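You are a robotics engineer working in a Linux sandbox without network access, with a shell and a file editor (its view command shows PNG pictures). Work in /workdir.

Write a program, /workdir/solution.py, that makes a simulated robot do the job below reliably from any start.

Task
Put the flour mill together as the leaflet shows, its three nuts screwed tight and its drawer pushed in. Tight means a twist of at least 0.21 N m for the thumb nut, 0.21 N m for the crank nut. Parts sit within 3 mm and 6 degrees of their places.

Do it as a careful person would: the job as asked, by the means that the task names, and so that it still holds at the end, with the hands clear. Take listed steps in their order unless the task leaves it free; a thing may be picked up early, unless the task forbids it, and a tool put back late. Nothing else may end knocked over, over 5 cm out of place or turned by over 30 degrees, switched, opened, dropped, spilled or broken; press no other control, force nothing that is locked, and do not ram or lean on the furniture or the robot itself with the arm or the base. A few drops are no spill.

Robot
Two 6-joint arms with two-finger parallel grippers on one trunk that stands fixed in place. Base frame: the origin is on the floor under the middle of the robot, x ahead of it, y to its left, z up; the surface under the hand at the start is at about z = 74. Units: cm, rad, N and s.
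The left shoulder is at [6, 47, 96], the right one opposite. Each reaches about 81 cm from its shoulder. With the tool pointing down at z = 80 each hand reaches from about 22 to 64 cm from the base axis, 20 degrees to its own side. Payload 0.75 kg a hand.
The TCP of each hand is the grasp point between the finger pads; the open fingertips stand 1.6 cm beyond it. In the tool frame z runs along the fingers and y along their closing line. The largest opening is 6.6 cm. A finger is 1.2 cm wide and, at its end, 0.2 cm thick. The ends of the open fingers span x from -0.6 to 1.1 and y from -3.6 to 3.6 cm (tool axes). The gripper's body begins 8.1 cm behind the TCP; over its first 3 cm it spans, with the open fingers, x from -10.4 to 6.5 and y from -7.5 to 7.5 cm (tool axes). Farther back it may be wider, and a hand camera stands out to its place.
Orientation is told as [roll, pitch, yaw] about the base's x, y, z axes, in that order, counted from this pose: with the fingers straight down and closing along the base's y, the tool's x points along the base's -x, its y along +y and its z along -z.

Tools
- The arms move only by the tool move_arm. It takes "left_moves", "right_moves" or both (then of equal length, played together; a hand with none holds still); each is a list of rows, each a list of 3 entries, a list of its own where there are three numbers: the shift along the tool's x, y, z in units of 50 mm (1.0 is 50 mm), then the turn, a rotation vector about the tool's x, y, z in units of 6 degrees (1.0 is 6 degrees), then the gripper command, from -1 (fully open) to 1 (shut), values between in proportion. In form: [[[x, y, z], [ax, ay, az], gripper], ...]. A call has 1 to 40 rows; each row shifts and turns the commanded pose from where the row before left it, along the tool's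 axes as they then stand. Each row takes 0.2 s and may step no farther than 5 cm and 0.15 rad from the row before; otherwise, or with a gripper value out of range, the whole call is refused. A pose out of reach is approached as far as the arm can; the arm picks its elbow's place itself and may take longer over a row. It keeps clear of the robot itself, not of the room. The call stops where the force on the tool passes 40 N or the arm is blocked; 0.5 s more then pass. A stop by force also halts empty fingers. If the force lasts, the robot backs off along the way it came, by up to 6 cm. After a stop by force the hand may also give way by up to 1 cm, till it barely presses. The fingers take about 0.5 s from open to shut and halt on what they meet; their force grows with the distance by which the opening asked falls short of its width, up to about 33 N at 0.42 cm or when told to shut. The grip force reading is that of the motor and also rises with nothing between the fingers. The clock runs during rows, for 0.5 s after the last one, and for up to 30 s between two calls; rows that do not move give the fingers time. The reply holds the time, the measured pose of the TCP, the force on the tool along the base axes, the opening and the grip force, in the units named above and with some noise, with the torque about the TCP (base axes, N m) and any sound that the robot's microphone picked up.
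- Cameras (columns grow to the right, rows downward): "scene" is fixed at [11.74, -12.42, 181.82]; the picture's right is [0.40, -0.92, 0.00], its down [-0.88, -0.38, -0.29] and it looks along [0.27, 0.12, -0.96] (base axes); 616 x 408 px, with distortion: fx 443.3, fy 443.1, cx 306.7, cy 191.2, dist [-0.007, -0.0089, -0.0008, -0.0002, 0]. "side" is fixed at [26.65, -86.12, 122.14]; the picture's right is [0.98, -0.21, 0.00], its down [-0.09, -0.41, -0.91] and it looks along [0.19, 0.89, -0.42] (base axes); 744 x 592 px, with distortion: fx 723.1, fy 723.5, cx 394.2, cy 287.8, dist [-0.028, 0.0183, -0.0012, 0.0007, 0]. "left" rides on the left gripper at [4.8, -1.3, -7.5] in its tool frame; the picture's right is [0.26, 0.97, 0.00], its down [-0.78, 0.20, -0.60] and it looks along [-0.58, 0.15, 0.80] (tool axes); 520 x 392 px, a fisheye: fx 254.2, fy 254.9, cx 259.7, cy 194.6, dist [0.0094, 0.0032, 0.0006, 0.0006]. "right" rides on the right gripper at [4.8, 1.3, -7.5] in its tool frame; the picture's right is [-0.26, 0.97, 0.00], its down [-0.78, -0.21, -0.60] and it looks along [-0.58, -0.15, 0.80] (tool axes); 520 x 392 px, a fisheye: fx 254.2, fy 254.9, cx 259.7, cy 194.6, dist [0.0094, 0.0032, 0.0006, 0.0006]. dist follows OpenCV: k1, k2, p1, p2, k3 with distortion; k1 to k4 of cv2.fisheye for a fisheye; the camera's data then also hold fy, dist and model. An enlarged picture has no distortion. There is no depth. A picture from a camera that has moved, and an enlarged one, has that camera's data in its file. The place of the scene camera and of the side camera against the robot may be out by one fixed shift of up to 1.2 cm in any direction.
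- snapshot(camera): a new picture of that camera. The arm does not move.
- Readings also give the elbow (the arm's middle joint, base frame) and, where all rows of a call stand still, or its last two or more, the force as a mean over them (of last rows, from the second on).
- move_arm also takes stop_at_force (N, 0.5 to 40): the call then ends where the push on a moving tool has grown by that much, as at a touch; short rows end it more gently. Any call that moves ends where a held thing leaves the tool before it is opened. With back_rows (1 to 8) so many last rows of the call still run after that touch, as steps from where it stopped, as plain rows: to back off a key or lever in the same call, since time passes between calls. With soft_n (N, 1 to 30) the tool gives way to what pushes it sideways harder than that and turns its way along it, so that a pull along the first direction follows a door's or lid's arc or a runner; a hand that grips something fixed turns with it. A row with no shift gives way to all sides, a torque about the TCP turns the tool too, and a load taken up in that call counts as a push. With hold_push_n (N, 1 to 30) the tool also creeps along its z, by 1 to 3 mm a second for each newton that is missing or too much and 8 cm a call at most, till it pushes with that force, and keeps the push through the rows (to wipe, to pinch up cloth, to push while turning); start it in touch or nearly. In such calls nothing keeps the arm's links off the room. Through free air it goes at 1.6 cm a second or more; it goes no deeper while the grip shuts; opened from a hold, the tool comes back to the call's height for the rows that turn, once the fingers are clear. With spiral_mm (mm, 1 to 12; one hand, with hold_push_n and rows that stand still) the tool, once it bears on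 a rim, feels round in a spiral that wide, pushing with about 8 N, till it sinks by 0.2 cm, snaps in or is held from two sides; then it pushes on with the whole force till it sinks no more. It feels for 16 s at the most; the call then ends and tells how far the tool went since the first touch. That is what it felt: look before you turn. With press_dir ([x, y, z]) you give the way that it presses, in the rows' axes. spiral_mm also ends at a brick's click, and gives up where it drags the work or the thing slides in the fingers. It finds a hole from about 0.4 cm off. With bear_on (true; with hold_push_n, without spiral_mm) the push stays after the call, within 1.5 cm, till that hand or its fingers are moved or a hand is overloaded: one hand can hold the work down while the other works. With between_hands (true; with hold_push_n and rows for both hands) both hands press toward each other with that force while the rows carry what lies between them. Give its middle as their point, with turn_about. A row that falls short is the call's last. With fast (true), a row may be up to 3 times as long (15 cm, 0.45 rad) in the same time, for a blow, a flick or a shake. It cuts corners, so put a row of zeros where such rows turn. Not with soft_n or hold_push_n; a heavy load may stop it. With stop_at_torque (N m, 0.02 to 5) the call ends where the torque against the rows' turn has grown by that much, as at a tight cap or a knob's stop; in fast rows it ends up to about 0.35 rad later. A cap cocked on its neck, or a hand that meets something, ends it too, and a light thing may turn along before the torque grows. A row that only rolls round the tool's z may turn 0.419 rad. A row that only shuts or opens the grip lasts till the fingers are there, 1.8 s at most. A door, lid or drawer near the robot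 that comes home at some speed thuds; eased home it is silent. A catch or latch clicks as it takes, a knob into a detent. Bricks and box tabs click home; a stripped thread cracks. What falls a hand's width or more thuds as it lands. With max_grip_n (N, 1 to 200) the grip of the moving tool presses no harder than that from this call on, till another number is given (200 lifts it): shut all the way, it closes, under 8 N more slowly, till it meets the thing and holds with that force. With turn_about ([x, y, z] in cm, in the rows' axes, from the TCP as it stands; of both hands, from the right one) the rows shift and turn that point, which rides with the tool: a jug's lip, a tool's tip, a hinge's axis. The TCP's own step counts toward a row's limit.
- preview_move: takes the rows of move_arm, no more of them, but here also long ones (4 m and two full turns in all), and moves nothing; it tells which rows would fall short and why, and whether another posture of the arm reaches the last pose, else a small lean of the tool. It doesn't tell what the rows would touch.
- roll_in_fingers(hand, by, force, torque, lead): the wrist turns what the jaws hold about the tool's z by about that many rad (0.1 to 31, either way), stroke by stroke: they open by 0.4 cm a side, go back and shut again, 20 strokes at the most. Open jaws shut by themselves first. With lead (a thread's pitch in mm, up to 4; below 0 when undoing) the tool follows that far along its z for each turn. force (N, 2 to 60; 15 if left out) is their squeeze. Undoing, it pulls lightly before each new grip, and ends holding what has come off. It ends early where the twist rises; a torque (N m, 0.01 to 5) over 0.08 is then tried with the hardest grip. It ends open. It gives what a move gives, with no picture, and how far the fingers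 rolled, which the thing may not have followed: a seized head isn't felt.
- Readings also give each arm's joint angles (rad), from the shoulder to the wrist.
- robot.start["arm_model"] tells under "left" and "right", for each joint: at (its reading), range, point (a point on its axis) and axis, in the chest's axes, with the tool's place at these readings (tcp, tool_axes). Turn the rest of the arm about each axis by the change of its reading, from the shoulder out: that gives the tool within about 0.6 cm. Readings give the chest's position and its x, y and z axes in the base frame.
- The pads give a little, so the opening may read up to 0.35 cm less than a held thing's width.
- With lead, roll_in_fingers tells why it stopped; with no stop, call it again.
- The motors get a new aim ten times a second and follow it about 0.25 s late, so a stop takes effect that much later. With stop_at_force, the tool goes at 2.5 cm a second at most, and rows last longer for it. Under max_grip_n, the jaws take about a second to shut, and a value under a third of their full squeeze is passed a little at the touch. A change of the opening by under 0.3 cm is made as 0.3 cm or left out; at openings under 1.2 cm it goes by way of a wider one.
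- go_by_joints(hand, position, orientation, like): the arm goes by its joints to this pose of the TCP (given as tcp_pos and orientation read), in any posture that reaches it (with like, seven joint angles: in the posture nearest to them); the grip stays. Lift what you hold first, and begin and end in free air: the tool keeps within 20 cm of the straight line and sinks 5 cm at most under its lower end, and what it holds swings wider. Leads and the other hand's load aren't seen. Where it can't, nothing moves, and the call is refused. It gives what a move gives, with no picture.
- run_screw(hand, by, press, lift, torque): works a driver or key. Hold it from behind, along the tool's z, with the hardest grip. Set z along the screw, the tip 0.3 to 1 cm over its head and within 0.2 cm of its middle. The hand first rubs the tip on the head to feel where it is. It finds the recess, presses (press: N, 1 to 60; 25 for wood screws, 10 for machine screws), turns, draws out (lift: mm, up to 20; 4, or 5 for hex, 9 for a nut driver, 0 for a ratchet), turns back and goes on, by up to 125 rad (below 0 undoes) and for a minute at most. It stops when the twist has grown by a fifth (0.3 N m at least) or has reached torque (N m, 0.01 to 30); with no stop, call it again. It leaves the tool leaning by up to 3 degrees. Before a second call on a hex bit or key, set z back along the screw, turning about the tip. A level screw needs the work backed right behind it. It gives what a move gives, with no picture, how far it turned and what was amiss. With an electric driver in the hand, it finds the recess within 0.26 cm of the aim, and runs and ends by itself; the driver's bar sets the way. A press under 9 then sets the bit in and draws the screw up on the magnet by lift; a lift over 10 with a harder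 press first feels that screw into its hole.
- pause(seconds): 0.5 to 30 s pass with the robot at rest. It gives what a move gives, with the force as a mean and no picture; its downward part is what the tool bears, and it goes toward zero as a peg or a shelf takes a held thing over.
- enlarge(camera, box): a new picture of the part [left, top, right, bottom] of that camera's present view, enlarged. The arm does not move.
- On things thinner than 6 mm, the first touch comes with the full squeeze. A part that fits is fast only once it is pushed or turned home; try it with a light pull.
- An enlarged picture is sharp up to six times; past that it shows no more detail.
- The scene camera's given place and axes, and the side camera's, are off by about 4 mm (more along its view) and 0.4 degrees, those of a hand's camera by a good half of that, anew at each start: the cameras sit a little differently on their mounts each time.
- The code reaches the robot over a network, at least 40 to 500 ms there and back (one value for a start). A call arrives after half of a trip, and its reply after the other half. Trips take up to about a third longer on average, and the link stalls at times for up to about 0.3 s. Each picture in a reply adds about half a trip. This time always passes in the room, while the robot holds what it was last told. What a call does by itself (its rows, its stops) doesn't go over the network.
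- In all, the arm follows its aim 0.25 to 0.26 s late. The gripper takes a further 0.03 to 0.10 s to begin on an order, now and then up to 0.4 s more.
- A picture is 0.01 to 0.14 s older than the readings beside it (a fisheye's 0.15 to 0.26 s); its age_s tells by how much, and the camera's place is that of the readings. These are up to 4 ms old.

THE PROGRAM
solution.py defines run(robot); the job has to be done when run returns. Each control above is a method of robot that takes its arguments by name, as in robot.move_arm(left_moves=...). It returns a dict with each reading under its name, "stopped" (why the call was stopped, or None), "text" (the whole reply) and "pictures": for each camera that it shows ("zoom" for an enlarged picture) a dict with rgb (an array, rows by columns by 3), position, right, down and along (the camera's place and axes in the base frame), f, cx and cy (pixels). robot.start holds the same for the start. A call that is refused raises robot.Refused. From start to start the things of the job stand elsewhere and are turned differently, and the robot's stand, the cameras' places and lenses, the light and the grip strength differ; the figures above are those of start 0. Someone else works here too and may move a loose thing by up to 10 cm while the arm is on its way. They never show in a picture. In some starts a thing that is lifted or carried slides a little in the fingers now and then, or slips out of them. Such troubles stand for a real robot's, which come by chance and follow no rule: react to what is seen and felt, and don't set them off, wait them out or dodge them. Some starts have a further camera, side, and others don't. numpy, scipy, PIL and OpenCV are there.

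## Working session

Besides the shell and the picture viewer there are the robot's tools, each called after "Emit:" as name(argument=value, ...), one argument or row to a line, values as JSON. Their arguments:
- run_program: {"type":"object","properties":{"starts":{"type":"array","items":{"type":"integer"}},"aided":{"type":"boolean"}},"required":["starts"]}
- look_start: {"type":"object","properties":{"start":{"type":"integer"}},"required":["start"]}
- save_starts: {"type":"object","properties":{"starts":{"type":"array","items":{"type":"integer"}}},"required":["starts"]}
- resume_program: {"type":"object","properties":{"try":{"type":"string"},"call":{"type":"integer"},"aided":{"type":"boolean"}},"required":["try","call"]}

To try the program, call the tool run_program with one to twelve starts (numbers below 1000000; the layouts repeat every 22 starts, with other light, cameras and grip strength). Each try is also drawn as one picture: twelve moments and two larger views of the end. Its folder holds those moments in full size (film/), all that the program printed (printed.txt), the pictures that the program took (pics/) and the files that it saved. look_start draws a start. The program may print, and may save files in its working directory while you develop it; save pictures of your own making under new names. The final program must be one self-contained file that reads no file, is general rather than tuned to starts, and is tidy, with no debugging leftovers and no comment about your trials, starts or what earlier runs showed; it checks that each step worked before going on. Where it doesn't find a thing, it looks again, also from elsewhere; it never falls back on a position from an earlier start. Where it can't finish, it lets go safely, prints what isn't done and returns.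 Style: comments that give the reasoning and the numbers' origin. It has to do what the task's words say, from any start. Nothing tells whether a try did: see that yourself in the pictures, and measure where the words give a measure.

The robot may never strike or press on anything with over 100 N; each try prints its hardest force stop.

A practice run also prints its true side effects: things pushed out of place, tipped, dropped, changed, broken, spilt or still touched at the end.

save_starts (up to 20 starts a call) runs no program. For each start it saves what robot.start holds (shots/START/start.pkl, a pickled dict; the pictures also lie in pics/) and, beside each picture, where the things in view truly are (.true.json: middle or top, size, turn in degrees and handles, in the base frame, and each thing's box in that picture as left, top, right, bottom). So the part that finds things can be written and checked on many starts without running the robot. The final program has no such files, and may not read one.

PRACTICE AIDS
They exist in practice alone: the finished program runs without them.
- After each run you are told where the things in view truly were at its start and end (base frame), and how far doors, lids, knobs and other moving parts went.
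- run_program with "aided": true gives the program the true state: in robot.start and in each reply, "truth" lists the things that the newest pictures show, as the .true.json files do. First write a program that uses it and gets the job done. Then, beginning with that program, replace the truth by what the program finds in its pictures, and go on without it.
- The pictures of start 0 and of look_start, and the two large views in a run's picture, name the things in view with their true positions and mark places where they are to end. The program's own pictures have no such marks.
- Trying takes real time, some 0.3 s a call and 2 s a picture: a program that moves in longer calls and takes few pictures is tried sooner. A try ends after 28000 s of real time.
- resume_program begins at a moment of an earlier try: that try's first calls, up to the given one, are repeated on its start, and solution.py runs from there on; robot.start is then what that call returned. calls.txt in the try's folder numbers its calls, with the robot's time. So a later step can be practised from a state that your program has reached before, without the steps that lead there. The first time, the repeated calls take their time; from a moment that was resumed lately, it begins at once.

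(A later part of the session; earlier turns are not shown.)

```bash
cd /workdir; cat src/81_find.py src/87_crank.py
```

```text
# ---------------------------------------------------------------------------
# Finding things: their outlines and colours are slid over a picture, and the
# best guesses are checked in enlargements
# ---------------------------------------------------------------------------

KIT = ["base", "board", "leaflet", "housing", "drawer", "crank", "hopper", "bridge", "burr", "crank nut",
       "spindle", "spacer", "spacer", "bushing", "bushing", "thumb nut", "thumb nut"]
# The board's pegs, holes and battens, as the places of the parts' feet in its axes.
BOARD_TOP = 2.0
SLOTS = {"bushing": [(-3, 0, BOARD_TOP), (-9, 0, BOARD_TOP)], "spacer": [(-3, 7.5, BOARD_TOP), (-9, 7.5, BOARD_TOP)],
         "burr": [(4.5, -0.5, BOARD_TOP)], "crank nut": [(9, -7, BOARD_TOP)], "spindle": [(7, 7, 0.4)],
         "bridge": [(-3, -7.5, 2.7)]}
# Colours against the table's, as logarithms: brightness, red over green, green over blue; and their spread.
BLACK = (-0.9, -0.05, -0.08), (0.4, 0.15, 0.2)
STEEL = (-0.3, 0.05, 0.05), (0.6, 0.25, 0.3)      # it mirrors what is around it
WOOD = (-0.15, 0.2, 0.33), (0.35, 0.12, 0.17)
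BRASS = (-0.1, 0.12, 0.8), (0.6, 0.17, 0.35)
# A second colour is that of a knob.
COLOURS = {"base": [BLACK], "housing": [BLACK], "bridge": [BLACK], "crank nut": [BLACK], "board": [WOOD],
           "burr": [STEEL], "spindle": [STEEL], "spacer": [STEEL], "thumb nut": [BRASS],
           "drawer": [((-0.55, 0.28, 0.35), (0.5, 0.17, 0.2)), BRASS], "crank": [((-0.6, 0.8, 0), (0.6, 0.35, 0.2)), WOOD],
           "hopper": [((-0.8, 1.1, 0.1), (0.7, 0.45, 0.3))], "bushing": [((0.35, -0.02, 0), (0.3, 0.12, 0.17))],
           "leaflet": [((0.4, -0.03, -0.05), (0.3, 0.12, 0.2))]}
AREA = (24, 78), (-70, 56)      # x and y: what the arms can reach of the table, and the leaflet behind it
GUESSED = sigmas((0.5, 0.5, 0.6), (0.5, 0.5, 4))


def spots(xs, ys, spacing):
    xs, ys = (np.linspace(low, high, math.ceil((high - low) / spacing) + 1) for low, high in (xs, ys))
    return np.array(block(xs, ys, (TABLE,)))


def colours_at(picture, points):
    """The colours at those of the points in the room that are in the picture."""
    seen = apply(inverse(picture.camera.pose), points)
    pixels = picture.project(seen)
    x, y = np.round(pixels[picture.holds(pixels) & (seen[:, 2] > 0)]).astype(int).T
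    return picture.rgb[y, x].astype(np.float32)


def likeness(rgb, white, colour):
    red, green, blue = np.moveaxis(np.log((rgb + 6.0) / (white + 6.0)), -1, 0)
    off = (np.stack([(red + green + blue) / 3, red - green, green - blue], -1) - colour[0]) / colour[1]
    return np.exp(-0.5 * np.square(off).sum(-1)).astype(np.float32)


def coats(thing, seen, most):
    """For each of its colours, points on the thing's visible faces; `seen` is its pose in the camera's axes."""
    cloud = thing.cloud
    on_knob = {"crank": cloud[:, 2] > 2.2, "drawer": cloud[:, 1] < -4.8}.get(thing.kind, np.zeros(len(cloud), bool))
    groups = [points[::len(points) // most + 1] for points in (cloud[~on_knob], cloud[on_knob]) if len(points)]
    triangles = apply(seen, thing.mesh.triangles)
    return [points[~hidden(apply(seen, points), triangles, 0.25)] for points in groups]


def blend(body, knob=None):
    """A thing is only as likely as both of its colours are."""
    return body if knob is None else body ** 0.7 * (knob + 0.02) ** 0.3


def ring_around(pixels, pad, count=30):
    corners = pixels[ConvexHull(pixels, qhull_options="QJ").vertices]
    sides = np.roll(corners, -1, 0) - corners
    length = np.linalg.norm(sides, axis=1)
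    marks = (np.arange(count) + 0.5) * length.sum() / count
    k = np.searchsorted(np.cumsum(length), marks)
    along = unit(sides[k])
    return corners[k] + (marks - (np.cumsum(length) - length)[k])[:, None] * along + pad * along[:, ::-1] * (1, -1)


class Search:
    """Looking for things in what one camera sees from where it is now."""

    def __init__(self, world, name):
        self.world, self.name = world, name
        self.whole = world.shoot(name)
        # Most of the area near the robot is bare table, whatever the light.
        self.white = np.median(colours_at(self.whole, spots((32, 56), (-45, 20), 1.0)), 0)

    def ground(self, place):
        """The height of what is under a place: the table or the board."""
        on_board = any(board.known and (np.abs(apply(inverse(board.pose), place)[:2]) < (12.5, 11)).all()
                       for board in self.world.all("board"))
        return TABLE + BOARD_TOP * on_board

    def is_taken(self, thing, T):
        """Whether a known thing fills this place."""
        points = apply(T, thing.cloud[::3])
        for other in self.world.things:
            if other.known and other.kind != "board" and norm(other.pose[:3, 3] - T[:3, 3]) < 30:
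                apart = cKDTree(apply(other.pose, other.cloud)).query(points, distance_upper_bound=1)[0]
                if np.mean(apart < 0.5) > 0.25:
                    return True
        return False

    def slid(self, picture, colours, thing, T, reach):
        """The best score within `reach` cm of a pose, and the pose that has it."""
        eye = picture.camera.pose
        seen, shrink = inverse(eye) @ T, picture.width // colours[0].shape[1]
        middle = apply(seen, thing.mesh.middle)
        scale = picture.f / norm(middle)
        points, directions = outline(picture, thing.mesh, seen, None, max(2.0, 0.12 * scale * thing.mesh.radius), 100)
        if len(points) < 12:
            return 0.0, T
        edges, steps = slide_scores(picture, *in_picture(picture, seen, points, directions), reach * scale, shrink)

        def share(layer, pixels):
            return slide([layer] * len(pixels), pixels, reach * scale, shrink)[0] if len(pixels) else 0.3
        inside = blend(*[share(layer, picture.project(apply(seen, points)))
                         for layer, points in zip(colours, coats(thing, seen, 70))])
        outside = share(colours[0], ring_around(picture.project(apply(seen, points)), 0.4 * scale + 2 * shrink))
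        scores = (edges + 0.05) * (inside + 0.05) * (1 - 0.7 * outside)
        row, column = np.unravel_index(scores.argmax(), scores.shape)
        ray = eye[:3, :3] @ picture.ray(picture.project(middle) + steps[[column, row]])
        before = apply(eye, middle)
        return float(scores.max()), shifted(T, eye[:3, 3] + ray * (before[2] - eye[2, 3]) / min(ray[2], -0.05) - before)

    def colour_layers(self, picture, thing):
        """Where the picture has the thing's colours, other than on known things.

        It is shrunk so that a pixel is a twentieth of the thing's radius.
        """
        scale = picture.f / (picture.camera.pose[2, 3] - TABLE)
        shrink = int(np.clip(scale * thing.mesh.radius / 20, 1, 4))
        size = picture.width // shrink, picture.height // shrink
        small, free = cv2.resize(picture.rgb, size, interpolation=cv2.INTER_AREA), np.ones(size[::-1], np.uint8)
        for other in self.world.things:
            if other.known and other.kind != "board":
                corners = apply(other.seen_from(picture.camera)[0], other.mesh.triangles)
                for triangle in picture.project(corners[corners[:, :, 2].min(1) > 2]) / shrink:
                    cv2.fillConvexPoly(free, np.round(np.clip(triangle, -9999, 9999)).astype(np.int32), 0)
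        return [free * likeness(small, self.white, colour) for colour in COLOURS[thing.kind]]

    def in_slots(self, thing):
        colours = self.colour_layers(self.whole, thing)
        return [self.slid(self.whole, colours, thing, spun(board.pose, turn) @ pose(slot), 0.4)
                for board in self.world.all("board") if board.known
                for slot in SLOTS.get(thing.kind, ()) for turn in turns(2)]

    def anywhere(self, picture, thing):
        """Guesses from tiles so small that the thing looks alike all over each."""
        colours, mesh, eye = self.colour_layers(picture, thing), thing.mesh, picture.camera.pose
        tile = (eye[2, 3] - TABLE) / 10 + mesh.radius / 4
        fold = 2 if thing.kind == "base" else KINDS[thing.kind].fold
        yaws = np.arange(0, 2 * math.pi / fold, 2 * math.pi if fold == ROUND else max(0.6 / mesh.radius, 0.07))
        if thing.kind == "leaflet":      # it faces the robot
            yaws = np.arange(-110, -69, 4) * DEG
        guesses = []
        for spot in spots(*AREA, tile):
            spot[2] = self.ground(spot)
            around = spot + mesh.middle * UP + spots((-tile, tile), (-tile, tile), 0.4) * (1, 1, 0)
            if likeness(colours_at(picture, around), self.white, COLOURS[thing.kind][0]).sum() < 2 * mesh.radius:
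                continue
            for yaw in yaws:
                score, T = self.slid(picture, colours, thing, flat(*spot, yaw) @ pose(-mesh.middle * (1, 1, 0)), 0.7 * tile)
                middle = apply(T, mesh.middle)
                rise = self.ground(middle) - spot[2]
                guesses.append((score, shifted(T, rise * (eye[:3, 3] - middle) / (eye[2, 3] - middle[2]))))
        return [guess for guess in guesses if self.may_be_at(thing, guess[1][:3, 3])]

    def may_be_at(self, thing, place):
        """The leaflet stands behind the base, and a board to the right of the base belongs to another kit."""
        base = self.world.base
        ahead, to_left, _ = place - base.pose[:3, 3]
        return {"leaflet": base.known and ahead > 8, "board": base.known and to_left > 0}.get(thing.kind, True)

    def check(self, thing, guesses, most=5):
        """Enlarge the best guesses; True if the thing is at one of them."""
        world, found, tried = self.world, [], []
        for score, T in sorted(guesses, key=lambda guess: -guess[0])[:300]:
            if len(tried) == most or found and (found[0][0] > 0.9 or score < 0.6 * tried[0][0]):
                break
            if any(is_alike(thing, T, other) for _, other in tried) or self.is_taken(thing, T):
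                continue
            tried.append((score, T))
            thing.reset(None, T, GUESSED)
            picture = world.close_up(self.name, thing, border=1.5)
            match = picture and fit(picture, thing.mesh, thing.seen_from(picture.camera)[0], thing.wander(GUESSED),
                                    world.screens(picture.camera, thing))
            if match:
                there = T @ twist(match.twist)
                faces = zip(coats(thing, inverse(picture.camera.pose) @ there, 600), COLOURS[thing.kind])
                colour = blend(*[np.append(likeness(colours_at(picture, apply(there, points)), self.white, colour), 0.3).mean()
                                 for points, colour in faces])
                note('    guess', thing.kind, T[:3, 3], round(yaw_of(T) / DEG), 'score %.3f merit %.2f colour %.2f n %d' % (score, merit(match), colour, match.count))
                worth = merit(match) + 0.4 * colour      # under 0.4 where there is no such thing
                if worth > 0.47 and merit(match) > 0.3 and colour > 0.15:
                    found = sorted(found + [(worth, T, picture, match)], key=lambda hit: -hit[0])
        if found:
            _, T, picture, match = found[0]
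            # The guess came from the same camera, so only the height is known beforehand.
            doubt = 0.01 if T[2, 3] < TABLE + 0.1 else 0.05
            thing.reset(None, T, sigmas((10, 10, doubt), (0.1, 0.1, 1 if KINDS[thing.kind].fold == ROUND else 20)))
            world.accept(picture, thing, match)
            thing.known = True
        return thing.known

    def run(self):
        """First in the whole picture, then in enlargements of one stretch of the table after another."""
        world = self.world
        for thing in world.missing():
            self.check(thing, self.in_slots(thing), 1) or self.check(thing, self.anywhere(self.whole, thing))
        if world.missing() and not self.whole.camera.arm:
            pictures = [world.shoot(self.name, spots((x - 13, x + 13), (y - 13, y + 13), 6.5))
                        for x, y, _ in spots((34, 54), (-58, 44), 21)]
            for thing in world.missing():
                self.check(thing, [guess for picture in pictures if picture for guess in self.anywhere(picture, thing)])


def is_alike(thing, A, B):
    """Whether two poses are one guess."""
    turn = wrap(yaw_of(A) - yaw_of(B), 2 * math.pi / KINDS[thing.kind].fold)
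    return norm(apply(A, thing.mesh.middle) - apply(B, thing.mesh.middle)) < 1.5 and abs(turn) < 15 * DEG


def lookout(arm, target):
    """A pose well above everything, from which the hand's camera looks toward a place on the table."""
    way = (target - arm.shoulder) * (1, 1, 0)
    place = arm.shoulder + unit(way) * np.clip(norm(way) - 16, 25, 50)
    return pose((*place[:2], 101), tool_axes(math.atan2(way[1], way[0]), 8 * DEG))


def opening_is_behind(world, pictures):
    """From above the base's ends look alike. Its back is all wood; its front has wood at the sides only."""
    base = world.base
    eyes = [unit(apply(inverse(base.pose), picture.camera.pose[:3, 3]))[1] for picture in pictures]
    best = int(np.argmax(np.abs(eyes)))
    side = math.copysign(5.2, eyes[best])

    def redness(xs):
        red, _, blue = colours_at(pictures[best], apply(base.pose, block(xs, (side,), (2.2, 2.8, 3.4, 4.0)))).T
        return np.median((red - blue) / (red + blue + 20))
    note('    redness', round(eyes[best], 2), redness((-1.5, -0.7, 0, 0.7, 1.5)), redness((-5.5, -4.5, 4.5, 5.5)))
    is_wall = redness((-1.5, -0.7, 0, 0.7, 1.5)) > 0.6 * redness((-5.5, -4.5, 4.5, 5.5))
    return is_wall == (side < 0)


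def get_bearings(world):
    """Let each hand see the base from afar, which takes out most of its arm's error before it goes near anything."""
    pictures = []
    for arm in world.arms:
        park(world, world.other(arm))
        arm.grip(WIDEST)
        travel(world, arm, lookout(arm, world.base.pose[:3, 3]))
        picture, seen = survey(world, arm, 48)
        if not seen.get(world.base):
            confirm(world, arm, world.base)
        pictures.append(picture)
    if opening_is_behind(world, pictures):
        world.base.relabel(math.pi)


def find_all(world):
    """Find whatever is not known: from the fixed cameras, and then with the hands' cameras from above."""
    if not world.things:
        world.base = [world.add(kind, KINDS[kind].mesh()) for kind in KIT][0]
    if not world.missing():
        return
    facing = yaw_of(world.base.pose)
    park(world, *world.arms)
    for thing in world.things:     # one thing that has been moved may not be the only one
        if thing.known and thing.parent is None and world.look("scene", thing, PUSHED[:1]) is False:
            thing.known = False
    for name in ("scene", "side"):
        if world.missing() and name in world.cameras:
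            Search(world, name).run()
    for y in (0, -25, 25, -50, 45):
        arm = world.arms[y < 0]
        if world.missing():
            park(world, world.other(arm))
            travel(world, arm, lookout(arm, np.array((44.0, y, TABLE))))
            survey(world, arm, 48)
            Search(world, arm.side).run()
    for thing in world.missing():
        if thing.kind not in ("board", "leaflet"):     # the job can be done without these
            raise Trouble(f"the {thing.kind} is nowhere to be seen")
        world.things.remove(thing)
    if world.table is None:
        points = np.concatenate([apply(thing.pose, thing.cloud) for thing in world.things if thing.kind != "leaflet"])
        world.table = ConvexHull(points[:, :2])
        # Next to the kit, on the right, stands another one that is up to 11 cm high.
        world.fence = np.array(block(np.arange(26, 70.0), points[:, 1].min() - (5.5, 7, 9, 12), np.arange(TABLE, 86.0)))
    elif abs(wrap(yaw_of(world.base.pose) - facing)) > math.pi / 2:
        world.base.relabel(math.pi)
# ---------------------------------------------------------------------------
# The crank by its knob, and the drawer's last push
# ---------------------------------------------------------------------------

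KNOB_WIDTH, KNOB_HOLDS = 2.6, pinches((CRANK_ARM, 0, 4.0), (35, 42, 25))


def arc(first, last, step=SWING_STEP):
    return np.linspace(first, last, int(abs(last - first) / step) + 2)


def crank_at(world, angle):
    return world.base.pose @ flat(0, 0, CRANK_FOOT, angle)


def knob_strokes(world, arm, crank, goal):
    """For each hold on the knob, how far it takes the crank toward the goal: (merit, hand, angles)."""
    space, now = Space(world, arm, without=(crank, world.other(arm))), yaw_of(crank.local)
    short = wrap(goal - now)
    for (hand, toll), whole in itertools.product(KNOB_HOLDS.values(), (short, short - math.copysign(2 * math.pi, short))):
        start = crank_at(world, now) @ hand
        eases, angles = [ease(arm, space, [start, backed(start, HOVER)], KNOB_WIDTH + 1.5)], [now]
        if eases[0] is None:
            continue
        for angle in arc(now, now + whole)[1:]:
            T = crank_at(world, angle) @ hand
            eases.append(ease(arm, space, [T, backed(T, 3.0)], KNOB_WIDTH + 1.5))
            if eases[-1] is None or eases[-1] < -2.5:
                break
            angles.append(angle)
        left = abs(now + whole - angles[-1])
        if len(angles) > 1:
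            yield min(eases[:len(angles)]) - toll - 2 * left - 3 * (left > 0.01), hand, angles


def grip_knob(world, arm, crank, hand):
    park(world, world.other(arm))
    reach_for(world, arm, crank, hand, KNOB_WIDTH + 1.5)
    shut_on(arm, crank, KNOB_WIDTH)


def seat_crank(world, crank, angle, doubt):
    """Till its nut is tight, the crank droops by up to 4 degrees on the square."""
    crank.reset(world.base, flat(0, 0, CRANK_FOOT, angle), sigmas(0.05, (1.0, 3.0, doubt)))


def lead_crank(world, arm, crank, hand, first, last):
    """The burr drags and the arm is soft, so the hand is led on by as much as it stays behind."""
    angles = arc(first, last, 0.1)[1:]
    for _ in range(3):
        arm.follow([arm.need(crank_at(world, angle) @ hand) for angle in angles], free=False)
        x, y, _ = apply(inverse(world.base.pose) @ arm.pose @ inverse(hand), (CRANK_ARM, 0, 4.0))
        behind = wrap(last - math.atan2(y, x))
        note('      behind', behind / DEG)
        if abs(behind) < 1.0 * DEG:
            break
        angles = angles[-1] + np.clip(behind, -0.1, 0.1) * np.array([0.5, 0.9])
    arm.relax()
    world.base.loosen(PUSHED[0] / 3)
    seat_crank(world, crank, last - behind, 2)


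def turn_crank(world, crank, goal, within):
    """Swing the crank to this angle in the base's axes; the hand turns with it, so that nothing slips."""
    for _ in range(6):
        if abs(wrap(goal - yaw_of(crank.local))) < within:
            return
        strokes = [(stroke, arm) for arm in world.arms for stroke in knob_strokes(world, arm, crank, goal)]
        if not strokes:
            break
        (_, hand, angles), arm = max(strokes, key=lambda pair: pair[0][0])
        note('   crank', arm.side, round(angles[0] / DEG), round(angles[-1] / DEG))
        grip_knob(world, arm, crank, hand)
        lead_crank(world, arm, crank, hand, angles[0] + wrap(yaw_of(crank.local) - angles[0]), angles[-1])
        withdraw(arm, KNOB_WIDTH + 1.5)
        survey(world, arm)
        confirm(world, arm, crank)
    raise Trouble("the crank cannot be turned to its place")


def holding_plans(world, nut, holder):
    """How this hand can hold the knob while the other turns the nut: (merit, holder, the crank's angle, hand)."""
    crank, = world.all("crank")
    # The crank lies along the bridge, toward the holder; best where it is also to end.
    angle = 0.0 if apply(inverse(world.base.pose), holder.shoulder)[0] > 0 else math.pi
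    arm = world.other(holder)
    space = Space(world, holder, (crank, arm))
    for hand, toll in KNOB_HOLDS.values():
        # The soft arm gives way by about 2 cm under the nut's twist.
        poses = [crank_at(world, angle - give) @ hand for give in (0, 2 / CRANK_ARM)]
        worth = ease(holder, space, poses + [backed(poses[0], HOVER)], KNOB_WIDTH + 1.5)
        if worth is not None and worth > -1.5:
            clouds = [body_cloud(holder, holder.need(T), KNOB_WIDTH) for T in poses]
            swing = best_swing(world, arm, nut, (crank, holder), clouds + [apply(crank_at(world, angle), crank.cloud)])
            if swing:
                yield swing.merit + worth - toll - 0.3 * angle, holder, angle, hand


def tighten_crank_nut(world, nut, seat):
    """The spindle would turn with the nut, so the other hand holds the crank meanwhile."""
    crank, = world.all("crank")
    plans = [plan for holder in world.arms for plan in holding_plans(world, nut, holder)]
    if not plans:
        raise Trouble("no hand can hold the crank while the other turns its nut")
    _, holder, angle, hand = max(plans, key=lambda plan: plan[0])
    turn_crank(world, crank, angle, 6 * DEG)
    grip_knob(world, holder, crank, hand)
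    try:
        lead_crank(world, holder, crank, hand, angle + wrap(yaw_of(crank.local) - angle), angle)
        arm, given = world.other(holder), holder.need(crank_at(world, angle - 2 / CRANK_ARM) @ hand)
        swing = best_swing(world, arm, nut, also=[body_cloud(holder, given, KNOB_WIDTH)])
        if not swing:
            raise Trouble("there is no room to turn the crank nut")
        screw_down(world, arm, nut, seat, swing)
        park(world, arm)
    finally:
        withdraw(holder, KNOB_WIDTH + 1.5)
        seat_crank(world, crank, yaw_of(crank.local), 6)
    confirm(world, holder, crank)


def push_drawer(world, drawer, seat):
    """Push the drawer home, with a fingertip on its front at either side of the knob."""
    plans = []
    for arm, tilt in itertools.product(world.arms, (42, 35, 48)):
        R = tool_axes(math.pi / 2, tilt * DEG)
        hand = pose((0, -3.81, 2.5) - R @ (FINGER[-1][1], 0, TIP), R)
        poses = [drawer.pose @ shifted(hand, (0, -1.0, 0)), world.base.pose @ seat @ shifted(hand, (0, -0.5, 0))]
        worth = ease(arm, Space(world, arm, without=(drawer, world.other(arm))), poses, 4.0)
        if worth is not None:
            plans.append((worth - 0.1 * norm(arm.pose[:3, 3] - poses[0][:3, 3]), arm, hand))
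    if not plans:
        raise Trouble("no hand can push the drawer")
    _, arm, hand = max(plans, key=lambda plan: plan[0])
    park(world, world.other(arm))
    reach_for(world, arm, drawer, shifted(hand, (0, -1.0, 0)), 4.0)
    inward = world.base.pose[:3, 1]
    for push in (2.0, 5.0, 9.0):     # the mill itself slides at about 15 N
        home = world.base.pose @ seat @ hand
        arm.follow(arm.line(shifted(home, 0.2 * inward), 0.35), False, push * inward, PAD)
        arm.follow(arm.line(shifted(home, -2.0 * inward), 0.6), free=False)
        drawer.reset(world.base, seat, sigmas(0.08, 0.6))
        picture = world.close_up(arm.side, drawer, border=2.0)
        world.see(picture, world.base, PUSHED[:1])
        seen = world.see(picture, drawer, (sigmas((0.4, 0.4, 0.05), 1), sigmas((1.5, 1.5, 0.05), 1)))
        note('   drawer', push, seen, drawer.local[:3, 3] - seat[:3, 3])
        if seen and drawer.local[1, 3] > seat[1, 3] - 0.15:
            return
    raise Trouble("the drawer does not go home")
```

```bash
cd /workdir; cat dev/lib.py dev/sol_whole.py dev/dry.py dev/emu.py dev/build.py dev/layouts.py dev/ed.py; cat src/40_shapes.py
```

```text
"""Development: loads src/*.py into one namespace, with logging hooks."""
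import glob, os, pickle, sys, time, json
for _f in sorted(glob.glob('/workdir/src/*.py')): exec(compile(open(_f).read(),_f,'exec'))
np.set_printoptions(precision=2,suppress=True,linewidth=200)
cv2.setNumThreads(1)
NAMES={'flour mill base':'base','bushing':'bushing','spindle':'spindle','cone burr':'burr','burr housing':'housing','hopper':'hopper','spacer':'spacer','bridge bar':'bridge','crank':'crank','thumb nut':'thumb nut','crank nut':'crank nut','flour drawer':'drawer','mill parts board':'board'}
def true_pose(t):
    T=flat(t['centre'][0],t['centre'][1],t['foot_top_z'][0],t['yaw']*DEG)
    if 'leaflet' in t['name'] and 'size' in t: T=T@pose((0,-1.4,0))
    return T@pose((-4.89,0,0)) if t['name']=='crank' else T
def draw(pic,items,gamma=0.6):
    im=np.uint8(255*(pic.rgb/255.)**gamma).copy()
    for px,col in items:
        for x,y in px: cv2.circle(im,(int(round(x*16)),int(round(y*16))),10,col,-1,cv2.LINE_AA,4)
    return im
class Counted:
    """Counts calls, keeps the newest truth."""
    def __init__(s,robot,n=0): s._r=robot; s.n=n; s.start=robot.start; s.Refused=robot.Refused; s.truth={}; s.clock=0
    def __getattr__(s,name):
        if name.startswith('_') or name in('seen','last_truth'): raise AttributeError(name)
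        f=getattr(s._r,name)
        def call(**kw):
            s.n+=1; r=f(**kw); s.clock=r.get('clock',s.clock)
            if 'truth' in r: s.last_truth=r['truth']
            return r
        return call
    def __getstate__(s): return dict(n=s.n,start=None,truth={},clock=s.clock,seen=s.__dict__.get('seen',[]))
LOG=dict(fits=[],pic=None,n=0,robot=None,items=[],text=[])
_fit=fit
def flush():
    if LOG['pic'] is not None and LOG['items']:
        os.makedirs('ov',exist_ok=True); im=draw(LOG['pic'],LOG['items'])
        for k,t in enumerate(LOG['text']): cv2.putText(im,t,(3,12+13*k),0,0.42,(255,0,255),1,cv2.LINE_AA)
        cv2.imwrite('ov/%04d.jpg'%LOG['n'],im[...,::-1])
    LOG['items']=[]; LOG['text']=[]
def prior_key(name): return LOG['n'],name
def fit(picture,mesh,T,prior,screens):
    t0=time.process_time(); m=_fit(picture,mesh,T,prior,screens)
    if LOG['robot'] is None: return m
    if picture is not LOG['pic']: flush(); LOG['pic']=picture; LOG['n']=LOG['robot'].n
    name=getattr(mesh,'name','fingers')
    if m is None: return m
    T1=T@twist(m.twist); p,d=outline(picture,mesh,T1,screens,5)
    if LOG.get('last')==prior_key(name) and LOG['items'] and m.support<LOG['sup']+0.04 and norm(T[:3,3]-LOG['T'][:3,3])<0.01: return m
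    LOG['T']=T
    LOG['items'].append((picture.project(apply(T1,p)),(0,255,0) if m.support>0.3 else (255,0,0)))
    LOG['text'].append('%d %s sup %.2f odd %.1f'%(LOG['n'],name,m.support,m.oddness))
    print('   fit %d %-9s %s f%4d sup %.2f odd %.1f n %4d d'%(LOG['n'],name,picture.camera.name[:2],picture.f,m.support,m.oddness,m.count),np.r_[m.twist[:3]*10,m.twist[3:]/DEG].round(1),'%.2fs'%(time.process_time()-t0))
    LOG['last']=prior_key(name); LOG['sup']=m.support
    if m.support>0.25 and LOG.get('keep'):
        os.makedirs('fits',exist_ok=True)
        if picture.camera.arm: pickle.dump(dict(name=name,T=T1,prior=prior,screens=None if screens is None else screens.astype(np.float32),pic={k:getattr(picture,k) for k in ('f','fy','centre','model','dist','told')},png=cv2.imencode('.jpg',picture.rgb,[1,97])[1]),open('fits/%04d_%s.pkl'%(LOG['n'],name.replace(' ','')),'wb'))
    return m
import atexit; atexit.register(flush)
def save(world,tag,**more):
    flush(); os.makedirs('state',exist_ok=True); n=world.robot.n
    pickle.dump((world,more),open('state/%04d_%s.pkl'%(n,tag),'wb')); print('== saved',n,tag,'clock',world.robot.clock)
def load(path,robot):
    world,more=pickle.load(open(path,'rb')); r=world.robot; r._r=robot; r.start=robot.start; r.Refused=robot.Refused; LOG['robot']=r
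    for a in world.arms: a.take(robot.start) if a.side+'_tcp_pos' in robot.start else None
    return world,more
def show_truth(world,*things):
    tr=world.robot.snapshot(camera='side' if 'side' in world.cameras else 'scene').get('truth',[])
    for th in things:
        c=apply(th.pose,th.mesh.middle); cand=[t for t in tr if NAMES.get(t['name'])==th.kind]
        if not cand: print('   truth: no',th.kind); continue
        t=min(cand,key=lambda t:norm(c-t['centre'])); print('   truth',th.kind,t['centre'],'yaw',t['yaw'],'tilt',t['tilt'],'| belief',c,'yaw %.1f tilt %.1f'%(yaw_of(th.pose)/DEG,lean_of(th.pose)/DEG))

def note(*args):
    if args and isinstance(args[-1],World):
        w=args[-1]; tell_truth(); print(*args[:-1],'clock',getattr(w.robot,'clock',0),'cpu %.0f'%time.process_time(),flush=True)
        if isinstance(w.robot,Counted): save(w,args[1].replace(' ','_'))
    else: print(*args,flush=True)
_add=World.add
def _named(self,kind,mesh):
    mesh.name=kind; return _add(self,kind,mesh)
World.add=_named
_joined=Mesh.joined
def _j(self,other,T):
    m=_joined(self,other,T); m.name='mill'; return m
Mesh.joined=_j
NAMES['flour mill leaflet']='leaflet'
def truth_find(w,truth=None):
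    """Stand-in for find_all."""
    if w.things and all(t.known for t in w.things): return
    if truth is None:
        park(w,*[a for a in w.arms if not a.held])
        truth=w.robot.snapshot(camera='scene')['truth']
    truth=[t for t in truth if t['name'] in NAMES]
    if not w.things:
        if isinstance(w.robot,Counted): truth+=[t for t in w.robot.start['truth'] if t['name'] in NAMES and t['name'] not in [u['name'] for u in truth]]
        for t in truth: w.add(NAMES[t['name']],KINDS[NAMES[t['name']]].mesh())
        w.base=w.all('base')[0]
        if not w.all('leaflet'):
            b=[t for t in truth if NAMES[t['name']]=='base'][0]; w.add('leaflet',leaflet_mesh())
            truth.append(dict(name='flour mill leaflet',centre=[b['centre'][0]+17,b['centre'][1]-19,0],foot_top_z=[74,0],yaw=-90,tilt=0))
    for th in w.things:
        if th.known: continue
        c=[t for t in truth if NAMES[t['name']]==th.kind and not any(o.known and norm(o.pose[:3,3]-true_pose(t)[:3,3])<1 for o in w.all(th.kind)) and t['foot_top_z'][0]<77]
        if not c or c[0]['tilt']>10: raise Trouble('truth: %s is lost %s'%(th.kind,c))
        th.reset(None,true_pose(c[0]),sigmas((.3,.3,.01),(.05,.05,1.5))); th.known=True
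    if w.table is None: w.table=ConvexHull(np.concatenate([apply(t.pose,t.cloud)[:,:2] for t in w.things if t.kind!='leaflet']+[[(w.base.pose[0,3]+dx,w.base.pose[1,3]-60) for dx in (-15,10)]]))
if 'find_all' not in globals(): find_all=truth_find
def tell_truth():
    r=LOG['robot']
    if r is None or not hasattr(r,'seen'): return
    for t in r.__dict__.get('last_truth',[]):
        if t['name'] in NAMES and not any(u['name']==t['name'] and norm(np.subtract(u['centre'],t['centre']))<0.3 and abs(u['tilt']-t['tilt'])<3 for u in r.seen):
            print('      truth:',t['name'],t['centre'],'yaw',t['yaw'],'tilt',t['tilt'])
    r.seen=[u for u in r.seen if u['name'] not in [t['name'] for t in r.__dict__.get('last_truth',[])]]+r.__dict__.get('last_truth',[])
def _trouble(s,*a):
    Exception.__init__(s,*a); r=LOG['robot']
    if r is not None and 'out of the' not in a[0]: print('!!',a[0],'call',r.n,'clock',r.clock,flush=True); tell_truth()
Trouble.__init__=_trouble
def whole(robot):
    r=Counted(robot); LOG['robot']=r; r.seen=list(robot.start.get('truth',[])); t0=time.process_time()
    logged(r,lambda:lib_run(r))
def logged(r,f):
    import traceback
    out=sys.stdout; sys.stdout=open('log.txt','w',buffering=1); t0=time.process_time()
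    try: f()
    except BaseException: traceback.print_exc(file=sys.stdout)
    flush(); print('calls',r.n,'clock',r.clock,'cpu %.0f'%(time.process_time()-t0)); sys.stdout.close(); sys.stdout=out
    print(*[l[:150] for l in open('log.txt').read().splitlines() if not l.startswith('   fit')][-2:],sep='\n')
lib_run=run
import sys; sys.path.insert(0,'/workdir/dev')
import lib
run=lib.whole
"""The whole program without physics: the arms go where they are told."""
import sys; sys.path.insert(0,'/workdir/dev')
import lib, layouts, traceback
from lib import *
class Fake:
    def __init__(s,start): s.start=start; s.clock=0
def dry(seed,verbose=True):
    start=pickle.load(open(f'/workdir/shots/{seed}/start.pkl','rb')); truth=layouts.truth_of(seed)
    truth=list(truth.values()) if isinstance(truth,dict) else truth
    W={}
    def follow(s,path,free=True,push=None,point=None):
        s.q=np.array(path[-1]); s._pose=None; s.aim=s.q.copy(); s.robot.clock+=0.2*len(path)+0.8
        nut=[t for t in W['w'].things if 'nut' in t.kind and t.parent is W['w'].base]
        s.reply=dict(s.reply); s.reply[s.side+'_moment']=[0,0,0.5*(s.opening==0 and any(t.local[2,3]<{'thumb nut':17.37,'crank nut':20.31}[t.kind] for t in nut))]
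    def inch(s,way,point,free=True): follow(s,[s.need(shifted(s.pose,way))])
    def grip(s,opening,**k): s.opening=min(opening,WIDEST); s.gap=s.opening; s.robot.clock+=1.5
    Arm.follow,Arm.inch,Arm.grip=follow,inch,grip
    Arm.rest=Arm.relax=Arm.settle=lambda s:None
    World.shoot=lambda s,*a,**k:1
    def see(s,p,t,moves=()): t.support=1; return True
    World.see=see; World.set_camera=lambda s,a:None
    def shut(arm,thing,width): arm.opening=0; arm.gap=width
    lib.shut_on=shut; lib.has_width=lambda a,w:True
    def find(w):
        W['w']=w
        if not w.things:
            tr=list(truth); get=lambda n:[t for t in tr if t['name']==n]
            if not get('mill parts board'):
                br,sp=true_pose(get('bridge bar')[0]),true_pose(get('spindle')[0])
                B=min((spun(br,a)@pose((3,7.5,0)) for a in (0,math.pi)),key=lambda B:norm(apply(B,(7,7,0))[:2]-sp[:2,3]))
                tr.append(dict(name='mill parts board',centre=B[:3,3],foot_top_z=[74,76],yaw=yaw_of(B)/DEG,tilt=0))
            if seed==10: tr.append(dict(name='flour mill leaflet',centre=[65.8,-25.8,0],foot_top_z=[74,0],yaw=-90,tilt=0))
            truth_find(w,tr)
            points=np.concatenate([apply(t.pose,t.cloud) for t in w.things if t.kind!='leaflet'])
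            w.table=ConvexHull(points[:,:2]); w.fence=np.array(block(np.arange(26,70.0),points[:,1].min()-(5.5,7,9,12),np.arange(TABLE,86.0)))
        for t in w.things: t.known=True
    lib.find_all=find; lib.TRIES=1; lib.get_bearings=lambda w:None
    if os.environ.get('BASE'): lib.STEPS=[]; lib.turn_crank=lambda *a:None
    t0=[time.process_time()]
    def note(*a):
        if a[0].strip().split()[0] in ('take','aside','base','swing','crank','#####'):
            if a[0]=='#####': a=(a[1],)
            print('  ',*[x.round(0) if isinstance(x,np.ndarray) else x for x in a],'(%.0fs)'%(time.process_time()-t0[0]),flush=True); t0[0]=time.process_time()
    lib.note=note
    _W=World.__init__
    def init(s,r): _W(s,r); W['w']=s
    World.__init__=init
    print('=== layout',seed); r=Fake(start)
    try: lib.run(r)
    except Exception: traceback.print_exc(file=sys.stdout)
    World.__init__=_W
    print('clock',r.clock)
if __name__=='__main__':
    for s in sys.argv[1:]: dry(int(s))
"""A robot that stands still, made from saved tiles."""
import sys; sys.path.insert(0,'/workdir/dev')
import lib
from lib import *
def unpack(d):
    d=dict(d); d['rgb']=cv2.imdecode(d.pop('jpg'),1); return d
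class Emu:
    def __init__(s,seed,side=True):
        d=s.d=pickle.load(open(f'/workdir/data/{seed}.pkl','rb')); s.truth=list(d['truth'].values()); s.n=0; s.clock=0
        s.shots={k:unpack(v) for k,v in d['shots'].items() if side or k!='side'}; s.tiles={k:[unpack(t) for t in v] for k,v in d['tiles'].items()}
        s.start=dict(d['start'],**d['reply']); s.start['pictures']=s.shots
    def snapshot(s,camera): s.n+=1; return dict(pictures={camera:s.shots[camera]})
    def pause(s,seconds): return s.start
    def enlarge(s,camera,box):
        s.n+=1; raw=s.shots[camera]; L=Picture(raw); x0,y0,x1,y1=box
        k=min(L.width/(x1-x0),L.height/(y1-y0)); f=L.f*k; r=L.ray(np.array([(x0+x1)/2,(y0+y1)/2])); c=np.array([L.width,L.height])/2-f*r[:2]/r[2]
        u,v=np.meshgrid(np.arange(L.width),np.arange(L.height)); X,Y=(u-c[0])/f,(v-c[1])/f
        px=L.project(np.stack([X,Y,np.ones_like(X)],-1)).astype(np.float32); out=cv2.remap(raw['rgb'],px,None,cv2.INTER_CUBIC)
        for t in s.tiles.get(camera,[]):
            px=np.stack([X*t['f']+t['cx'],Y*t['f']+t['cy']],-1).astype(np.float32); h,w=t['rgb'].shape[:2]
            ok=(px>2).all(-1)&(px<(w-3,h-3)).all(-1)
            if ok.any(): out[ok]=cv2.remap(cv2.GaussianBlur(t['rgb'],(0,0),0.45*t['f']/f) if t['f']>1.3*f else t['rgb'],px,None,cv2.INTER_CUBIC)[ok]
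        return dict(pictures=dict(zoom={**{k:raw[k] for k in('position','right','down','along')},'rgb':out,'f':f,'cx':c[0],'cy':c[1]}))
"""src/*.py -> one file, without the note(...) lines."""
import ast, glob, sys
text = "\n\n\n".join(open(f).read().strip("\n") for f in sorted(glob.glob('/workdir/src/*.py'))) + "\n"
lines = text.split("\n")
drop = set()
for node in ast.walk(ast.parse(text)):
    if isinstance(node, ast.Expr) and isinstance(node.value, ast.Call) and getattr(node.value.func, 'id', '') == 'note':
        drop |= set(range(node.lineno - 1, node.end_lineno))
text = "\n".join(l for k, l in enumerate(lines) if k not in drop)
compile(text, 'solution.py', 'exec')
assert 'note(' not in text
out = sys.argv[1] if len(sys.argv) > 1 else '/workdir/solution.py'
open(out, 'w').write(text)
print(out, len(text.split("\n")), 'lines')
import sys; sys.path.insert(0,'/workdir/dev')
from lib import *
def truth_of(s):
    seen={}
    for f in sorted(glob.glob(f'/workdir/shots/{s}/pics/*.true.json')):
        d=json.load(open(f)); d=d if isinstance(d,list) else d.get('things',d)
        for t in d: seen[(t['name'],tuple(t['centre']))]=t
    return list(seen.values())
if __name__=='__main__':
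    for s in range(22):
        tr=truth_of(s); out=[]
        for k in ('base','board','housing','hopper','crank','drawer','thumb nut'):
            for t in tr:
                if NAMES.get(t['name'])==k: out.append('%s(%d,%d%s)'%(k[:3],t['centre'][0],t['centre'][1],',%d'%t['yaw'] if k in('base','housing','crank','drawer') else ''))
        st=pickle.load(open(f'/workdir/shots/{s}/start.pkl','rb'))
        print(s,' '.join(out),'side' if 'side' in st['pictures'] else '')
def sub(f,a,b,n=1):
    f='/workdir/src/'+f if not f.startswith('/') else f
    s=open(f).read(); assert s.count(a)>=1,(f,a); open(f,'w').write(s.replace(a,b) if n==0 else s.replace(a,b,n))
# ---------------------------------------------------------------------------
# Shapes. The sizes (cm) were measured in enlarged pictures of the kit and of
# the hand. A part's origin is on its axis, at its foot.
# ---------------------------------------------------------------------------

STUD_X, STUD_TOP, PLATE_TOP = 5.6, 19.0, 6.8
CRANK_ARM, CRANK_FOOT = 9.55, 18.45


def base_mesh():
    """The studs stand on the x axis; the drawer's opening faces -y."""
    mesh = Mesh().prism(rectangle(17, 12.4, 0.4), 0, 1.2, bevel=0.12, creases=False)
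    mesh.prism(rectangle(15, 11.2, 0.4), 5.8, PLATE_TOP)
    mesh.prism(rectangle(6.1, 0.8, y=4.8), 1.2, 5.8, edges=False)
    for side in (-1, 1):
        mesh.prism(rectangle(3.96, 10.4, x=side * 5.02), 1.2, 5.8)
        mesh.lathe([(0.3, PLATE_TOP), (0.3, STUD_TOP - 0.2), (0.17, STUD_TOP), (0, STUD_TOP)],
                   side * STUD_X, n=20, creases=False)
        mesh.mark(rectangle(1.75, 0.6, y=side * 1.78), PLATE_TOP)
    return mesh.mark(circle(0.83), PLATE_TOP)


def bushing_mesh():
    return Mesh().lathe([(0.53, 0), (0.745, 0), (0.8, 0.055), (0.8, 1.05), (1.3, 1.05), (1.3, 1.82),
                         (1.22, 1.9), (0.61, 1.9), (0.53, 1.82), (0.53, 0)])


def spindle_mesh():
    mesh = Mesh().lathe([(0, 0), (0.4, 0), (0.5, 0.1), (0.5, 1.8), (1.0, 1.8), (1.0, 2.37), (0, 2.37)], n=24)
    mesh.prism(rectangle(1.1, 1.1), 2.37, 4.8)
    mesh.lathe([(0.495, 4.8), (0.495, 12.6), (0, 12.6)], n=24)
    mesh.prism(rectangle(0.62, 0.62), 12.6, 14.37)
    return mesh.lathe([(0.29, 14.37), (0.29, 15.3), (0.17, 15.5), (0, 15.5)], n=20, creases=False)


def burr_mesh():
    """The cone's flutes are smoothed over."""
    mesh = Mesh().lathe([(0.7, 0), (1.97, 0), (2.08, 0.4), (1.48, 1.93), (1.2, 2.15)], creases=False)
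    return mesh.lathe([(1.21, 2.15), (1.2, 2.15), (1.2, 3.2), (0.7, 3.2)]).mark(rectangle(1.165, 1.165), 3.2)


def housing_mesh():
    middle, end = 2.72, 1.15
    a = math.acos((middle - end) / STUD_X)
    arcs = [(STUD_X, end, np.linspace(-a, a, 9)), (0, middle, np.linspace(a, math.pi - a, 5))]
    half = np.concatenate([np.c_[x + r * np.cos(t), r * np.sin(t)] for x, r, t in arcs])
    flange = np.concatenate([half, -half])
    bore = 2.25 * unit(flange)
    mesh = Mesh().loft([at_height(*level) for level in ((bore, 0), (flange, 0), (flange, 0.76), (bore, 0.76))])
    mesh.lathe([(2.9, 0.76), (2.9, 4.6), (2.28, 4.6), (2.28, 0)], n=40)
    for side in (-1, 1):
        mesh.mark(circle(0.37, side * STUD_X, n=20), 0.76)
    return mesh


def hopper_mesh():
    return Mesh().lathe([(1.85, 0), (2.2, 0), (2.2, 0.68), (2.68, 0.68), (2.68, 2.3), (4.4, 4.7), (4.4, 5.3),
                         (4.15, 5.3), (4.15, 4.8), (1.85, 1.7), (1.85, 0)], n=48)


def spacer_mesh():
    return Mesh().lathe([(0.35, 0), (0.8, 0), (0.8, 8.8), (0.35, 8.8), (0.35, 0)], n=24)


def bridge_mesh():
    mesh = Mesh().prism(rectangle(13.8, 3, 0.5), 0, 1)
    for x, r in ((-STUD_X, 0.355), (0, 0.83), (STUD_X, 0.355)):
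        mesh.mark(circle(r, x, n=24), 1)
    return mesh


def crank_mesh():
    """The hub is at the origin, the knob on the x axis."""
    mesh = Mesh().lathe([(0, 0), (1.08, 0), (1.08, 1.8), (0, 1.8)]).mark(rectangle(0.72, 0.72), 1.8)
    mesh.prism(rectangle(CRANK_ARM - 1.2, 1.3, x=CRANK_ARM / 2 + 0.1), 1.15, 1.69)
    mesh.lathe([(0, 0), (0.875, 0), (0.875, 1.8), (0, 1.8)], CRANK_ARM, n=24)
    return mesh.lathe([(0.65, 1.8), (0.93, 3.04), (1.3, 4.03), (1.3, 5.14), (1.09, 5.41), (0.65, 5.8), (0, 5.8)],
                      CRANK_ARM, n=24, creases=False)


def thumb_nut_mesh():
    return Mesh().lathe([(0.33, 0), (0.77, 0), (0.77, 0.5), (1.4, 0.5), (1.4, 1.42), (1.32, 1.5),
                         (0.41, 1.5), (0.33, 1.42), (0.33, 0)])


def crank_nut_mesh():
    a = np.arange(48) * 2 * math.pi / 48
    star = (1.5 - 0.058 * (1 - np.cos(8 * a)))[:, None] * np.c_[np.cos(a), np.sin(a)]
    mesh = Mesh().lathe([(0, 0), (0.885, 0), (0.885, 1.38)])
    return mesh.loft([at_height(star * k, z) for k, z in
                      ((0, 1.38), (1, 1.38), (1, 2.4), (0.92, 2.52), (0.35, 2.7), (0, 2.7))], creases=False)


def drawer_mesh():
    """The knob points along -y; the origin is under the middle of the whole length."""
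    outer, inner = rectangle(5.8, 9.09, y=1.505), rectangle(4.86, 8.62, y=1.27)
    mesh = Mesh().loft([at_height(*level) for level in
                        ((0 * outer, 0), (outer, 0), (outer, 4.19), (inner, 4.19), (inner, 0.49), (0 * inner, 0.49))])
    mesh.prism(rectangle(6.8, 0.77, y=-3.425), 0, 4.4)
    return mesh.lathe([(0.48, 0), (0.48, 0.9), (1.0, 1.17), (1.0, 2.22), (0, 2.22)], n=24,
                      place=pose((0, -3.81, 2.4), rot((math.pi / 2, 0, 0))))


def board_mesh():
    return Mesh().prism(rectangle(25, 22, 0.4), 0, 2.0, bevel=0.1, creases=False)


def leaflet_mesh():
    """An A3 sheet that faces -y and leans back on its stand."""
    return Mesh().prism(rectangle(42, 29.7), 0, 0.1, place=pose((0, 0, 13.65), rot((60 * DEG, 0, 0))))


# A finger's cross sections: z, least x, greatest x, and its back's distance from half the gap.
FINGER = [(-8.1, -1.86, 1.98, 2.58), (-6.0, -1.82, 1.95, 2.56), (-5.75, -2.35, 2.42, 2.56),
          (-5.3, -2.58, 2.69, 2.65), (-4.8, -2.42, 2.76, 2.56), (-4.0, -2.13, 2.01, 2.42),
          (-3.0, -1.77, 1.75, 2.19), (-2.0, -1.415, 1.554, 1.748), (1.554, -0.133, 0.847, 0.185)]
TIP, PAD_X, WIDEST = 1.554, 0.33, 6.6
CORNER = (0.847, 0, TIP)           # the corner of the fingertips that is lowest when the hand is tilted


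@functools.lru_cache(40)
def finger_mesh(gap, edges_from=-9.0):
    """Both fingers. Their inner faces fall back by 1 in 10 from the tips and have a three-cornered window."""
    mesh = Mesh()
    for side in (1, -1):
        def face(z):
            return side * (gap / 2 - 0.01 + 0.1 * (TIP - max(z, -6.0)))
        rings = []
        for z, a, b, back in FINGER:
            low, high = sorted((face(z), side * (gap / 2 + back)))
            rings.append(at_height(np.array([(b, high), (a, high), (a, low), (b, low)]), z))
        mesh.loft([0 * rings[0] + rings[0].mean(0)] + rings + [0 * rings[-1] + rings[-1].mean(0)], creases=False)
        mesh.lines([(0.236, face(-0.19), -0.19)] * 2, [(-0.408, face(-2), -2), (0.579, face(-2), -2)], (0, -side, 0))
    keep = mesh.edges[:, :2, 2].min(1) > edges_from
    mesh.edges, mesh.crease = mesh.edges[keep], mesh.crease[keep]
    return mesh


@functools.lru_cache(40)
def finger_cloud(gap):
    return finger_mesh(gap).cloud(0.45)


def block(xs, ys, zs):
    return [(x, y, z) for x in xs for y in ys for z in zs]


def palm_mesh(camera_y):
    """The rail, the motor, the camera on its stick and the bracket opposite it."""
    return (Mesh().hull(block((-2.6, 2.9), (-7.5, 7.5), (-11, -8.1)))
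            .hull(block((-3, 2.5), (-2.6, 2.6), (-20, -11)))
            .hull(block((4.4, 6.6), (camera_y - 1.2, camera_y + 1.2), (-9.3, -6.7)))
            .hull(block((2.9, 4.4), (camera_y - 0.5, camera_y + 0.5), (-9.3, -8.1)))
            .hull(block((-10.6, -6), (-2.4, 2.4), (-14, -8.9)) + block((-3,), (-1.5, 1.5), (-13, -11))))
```

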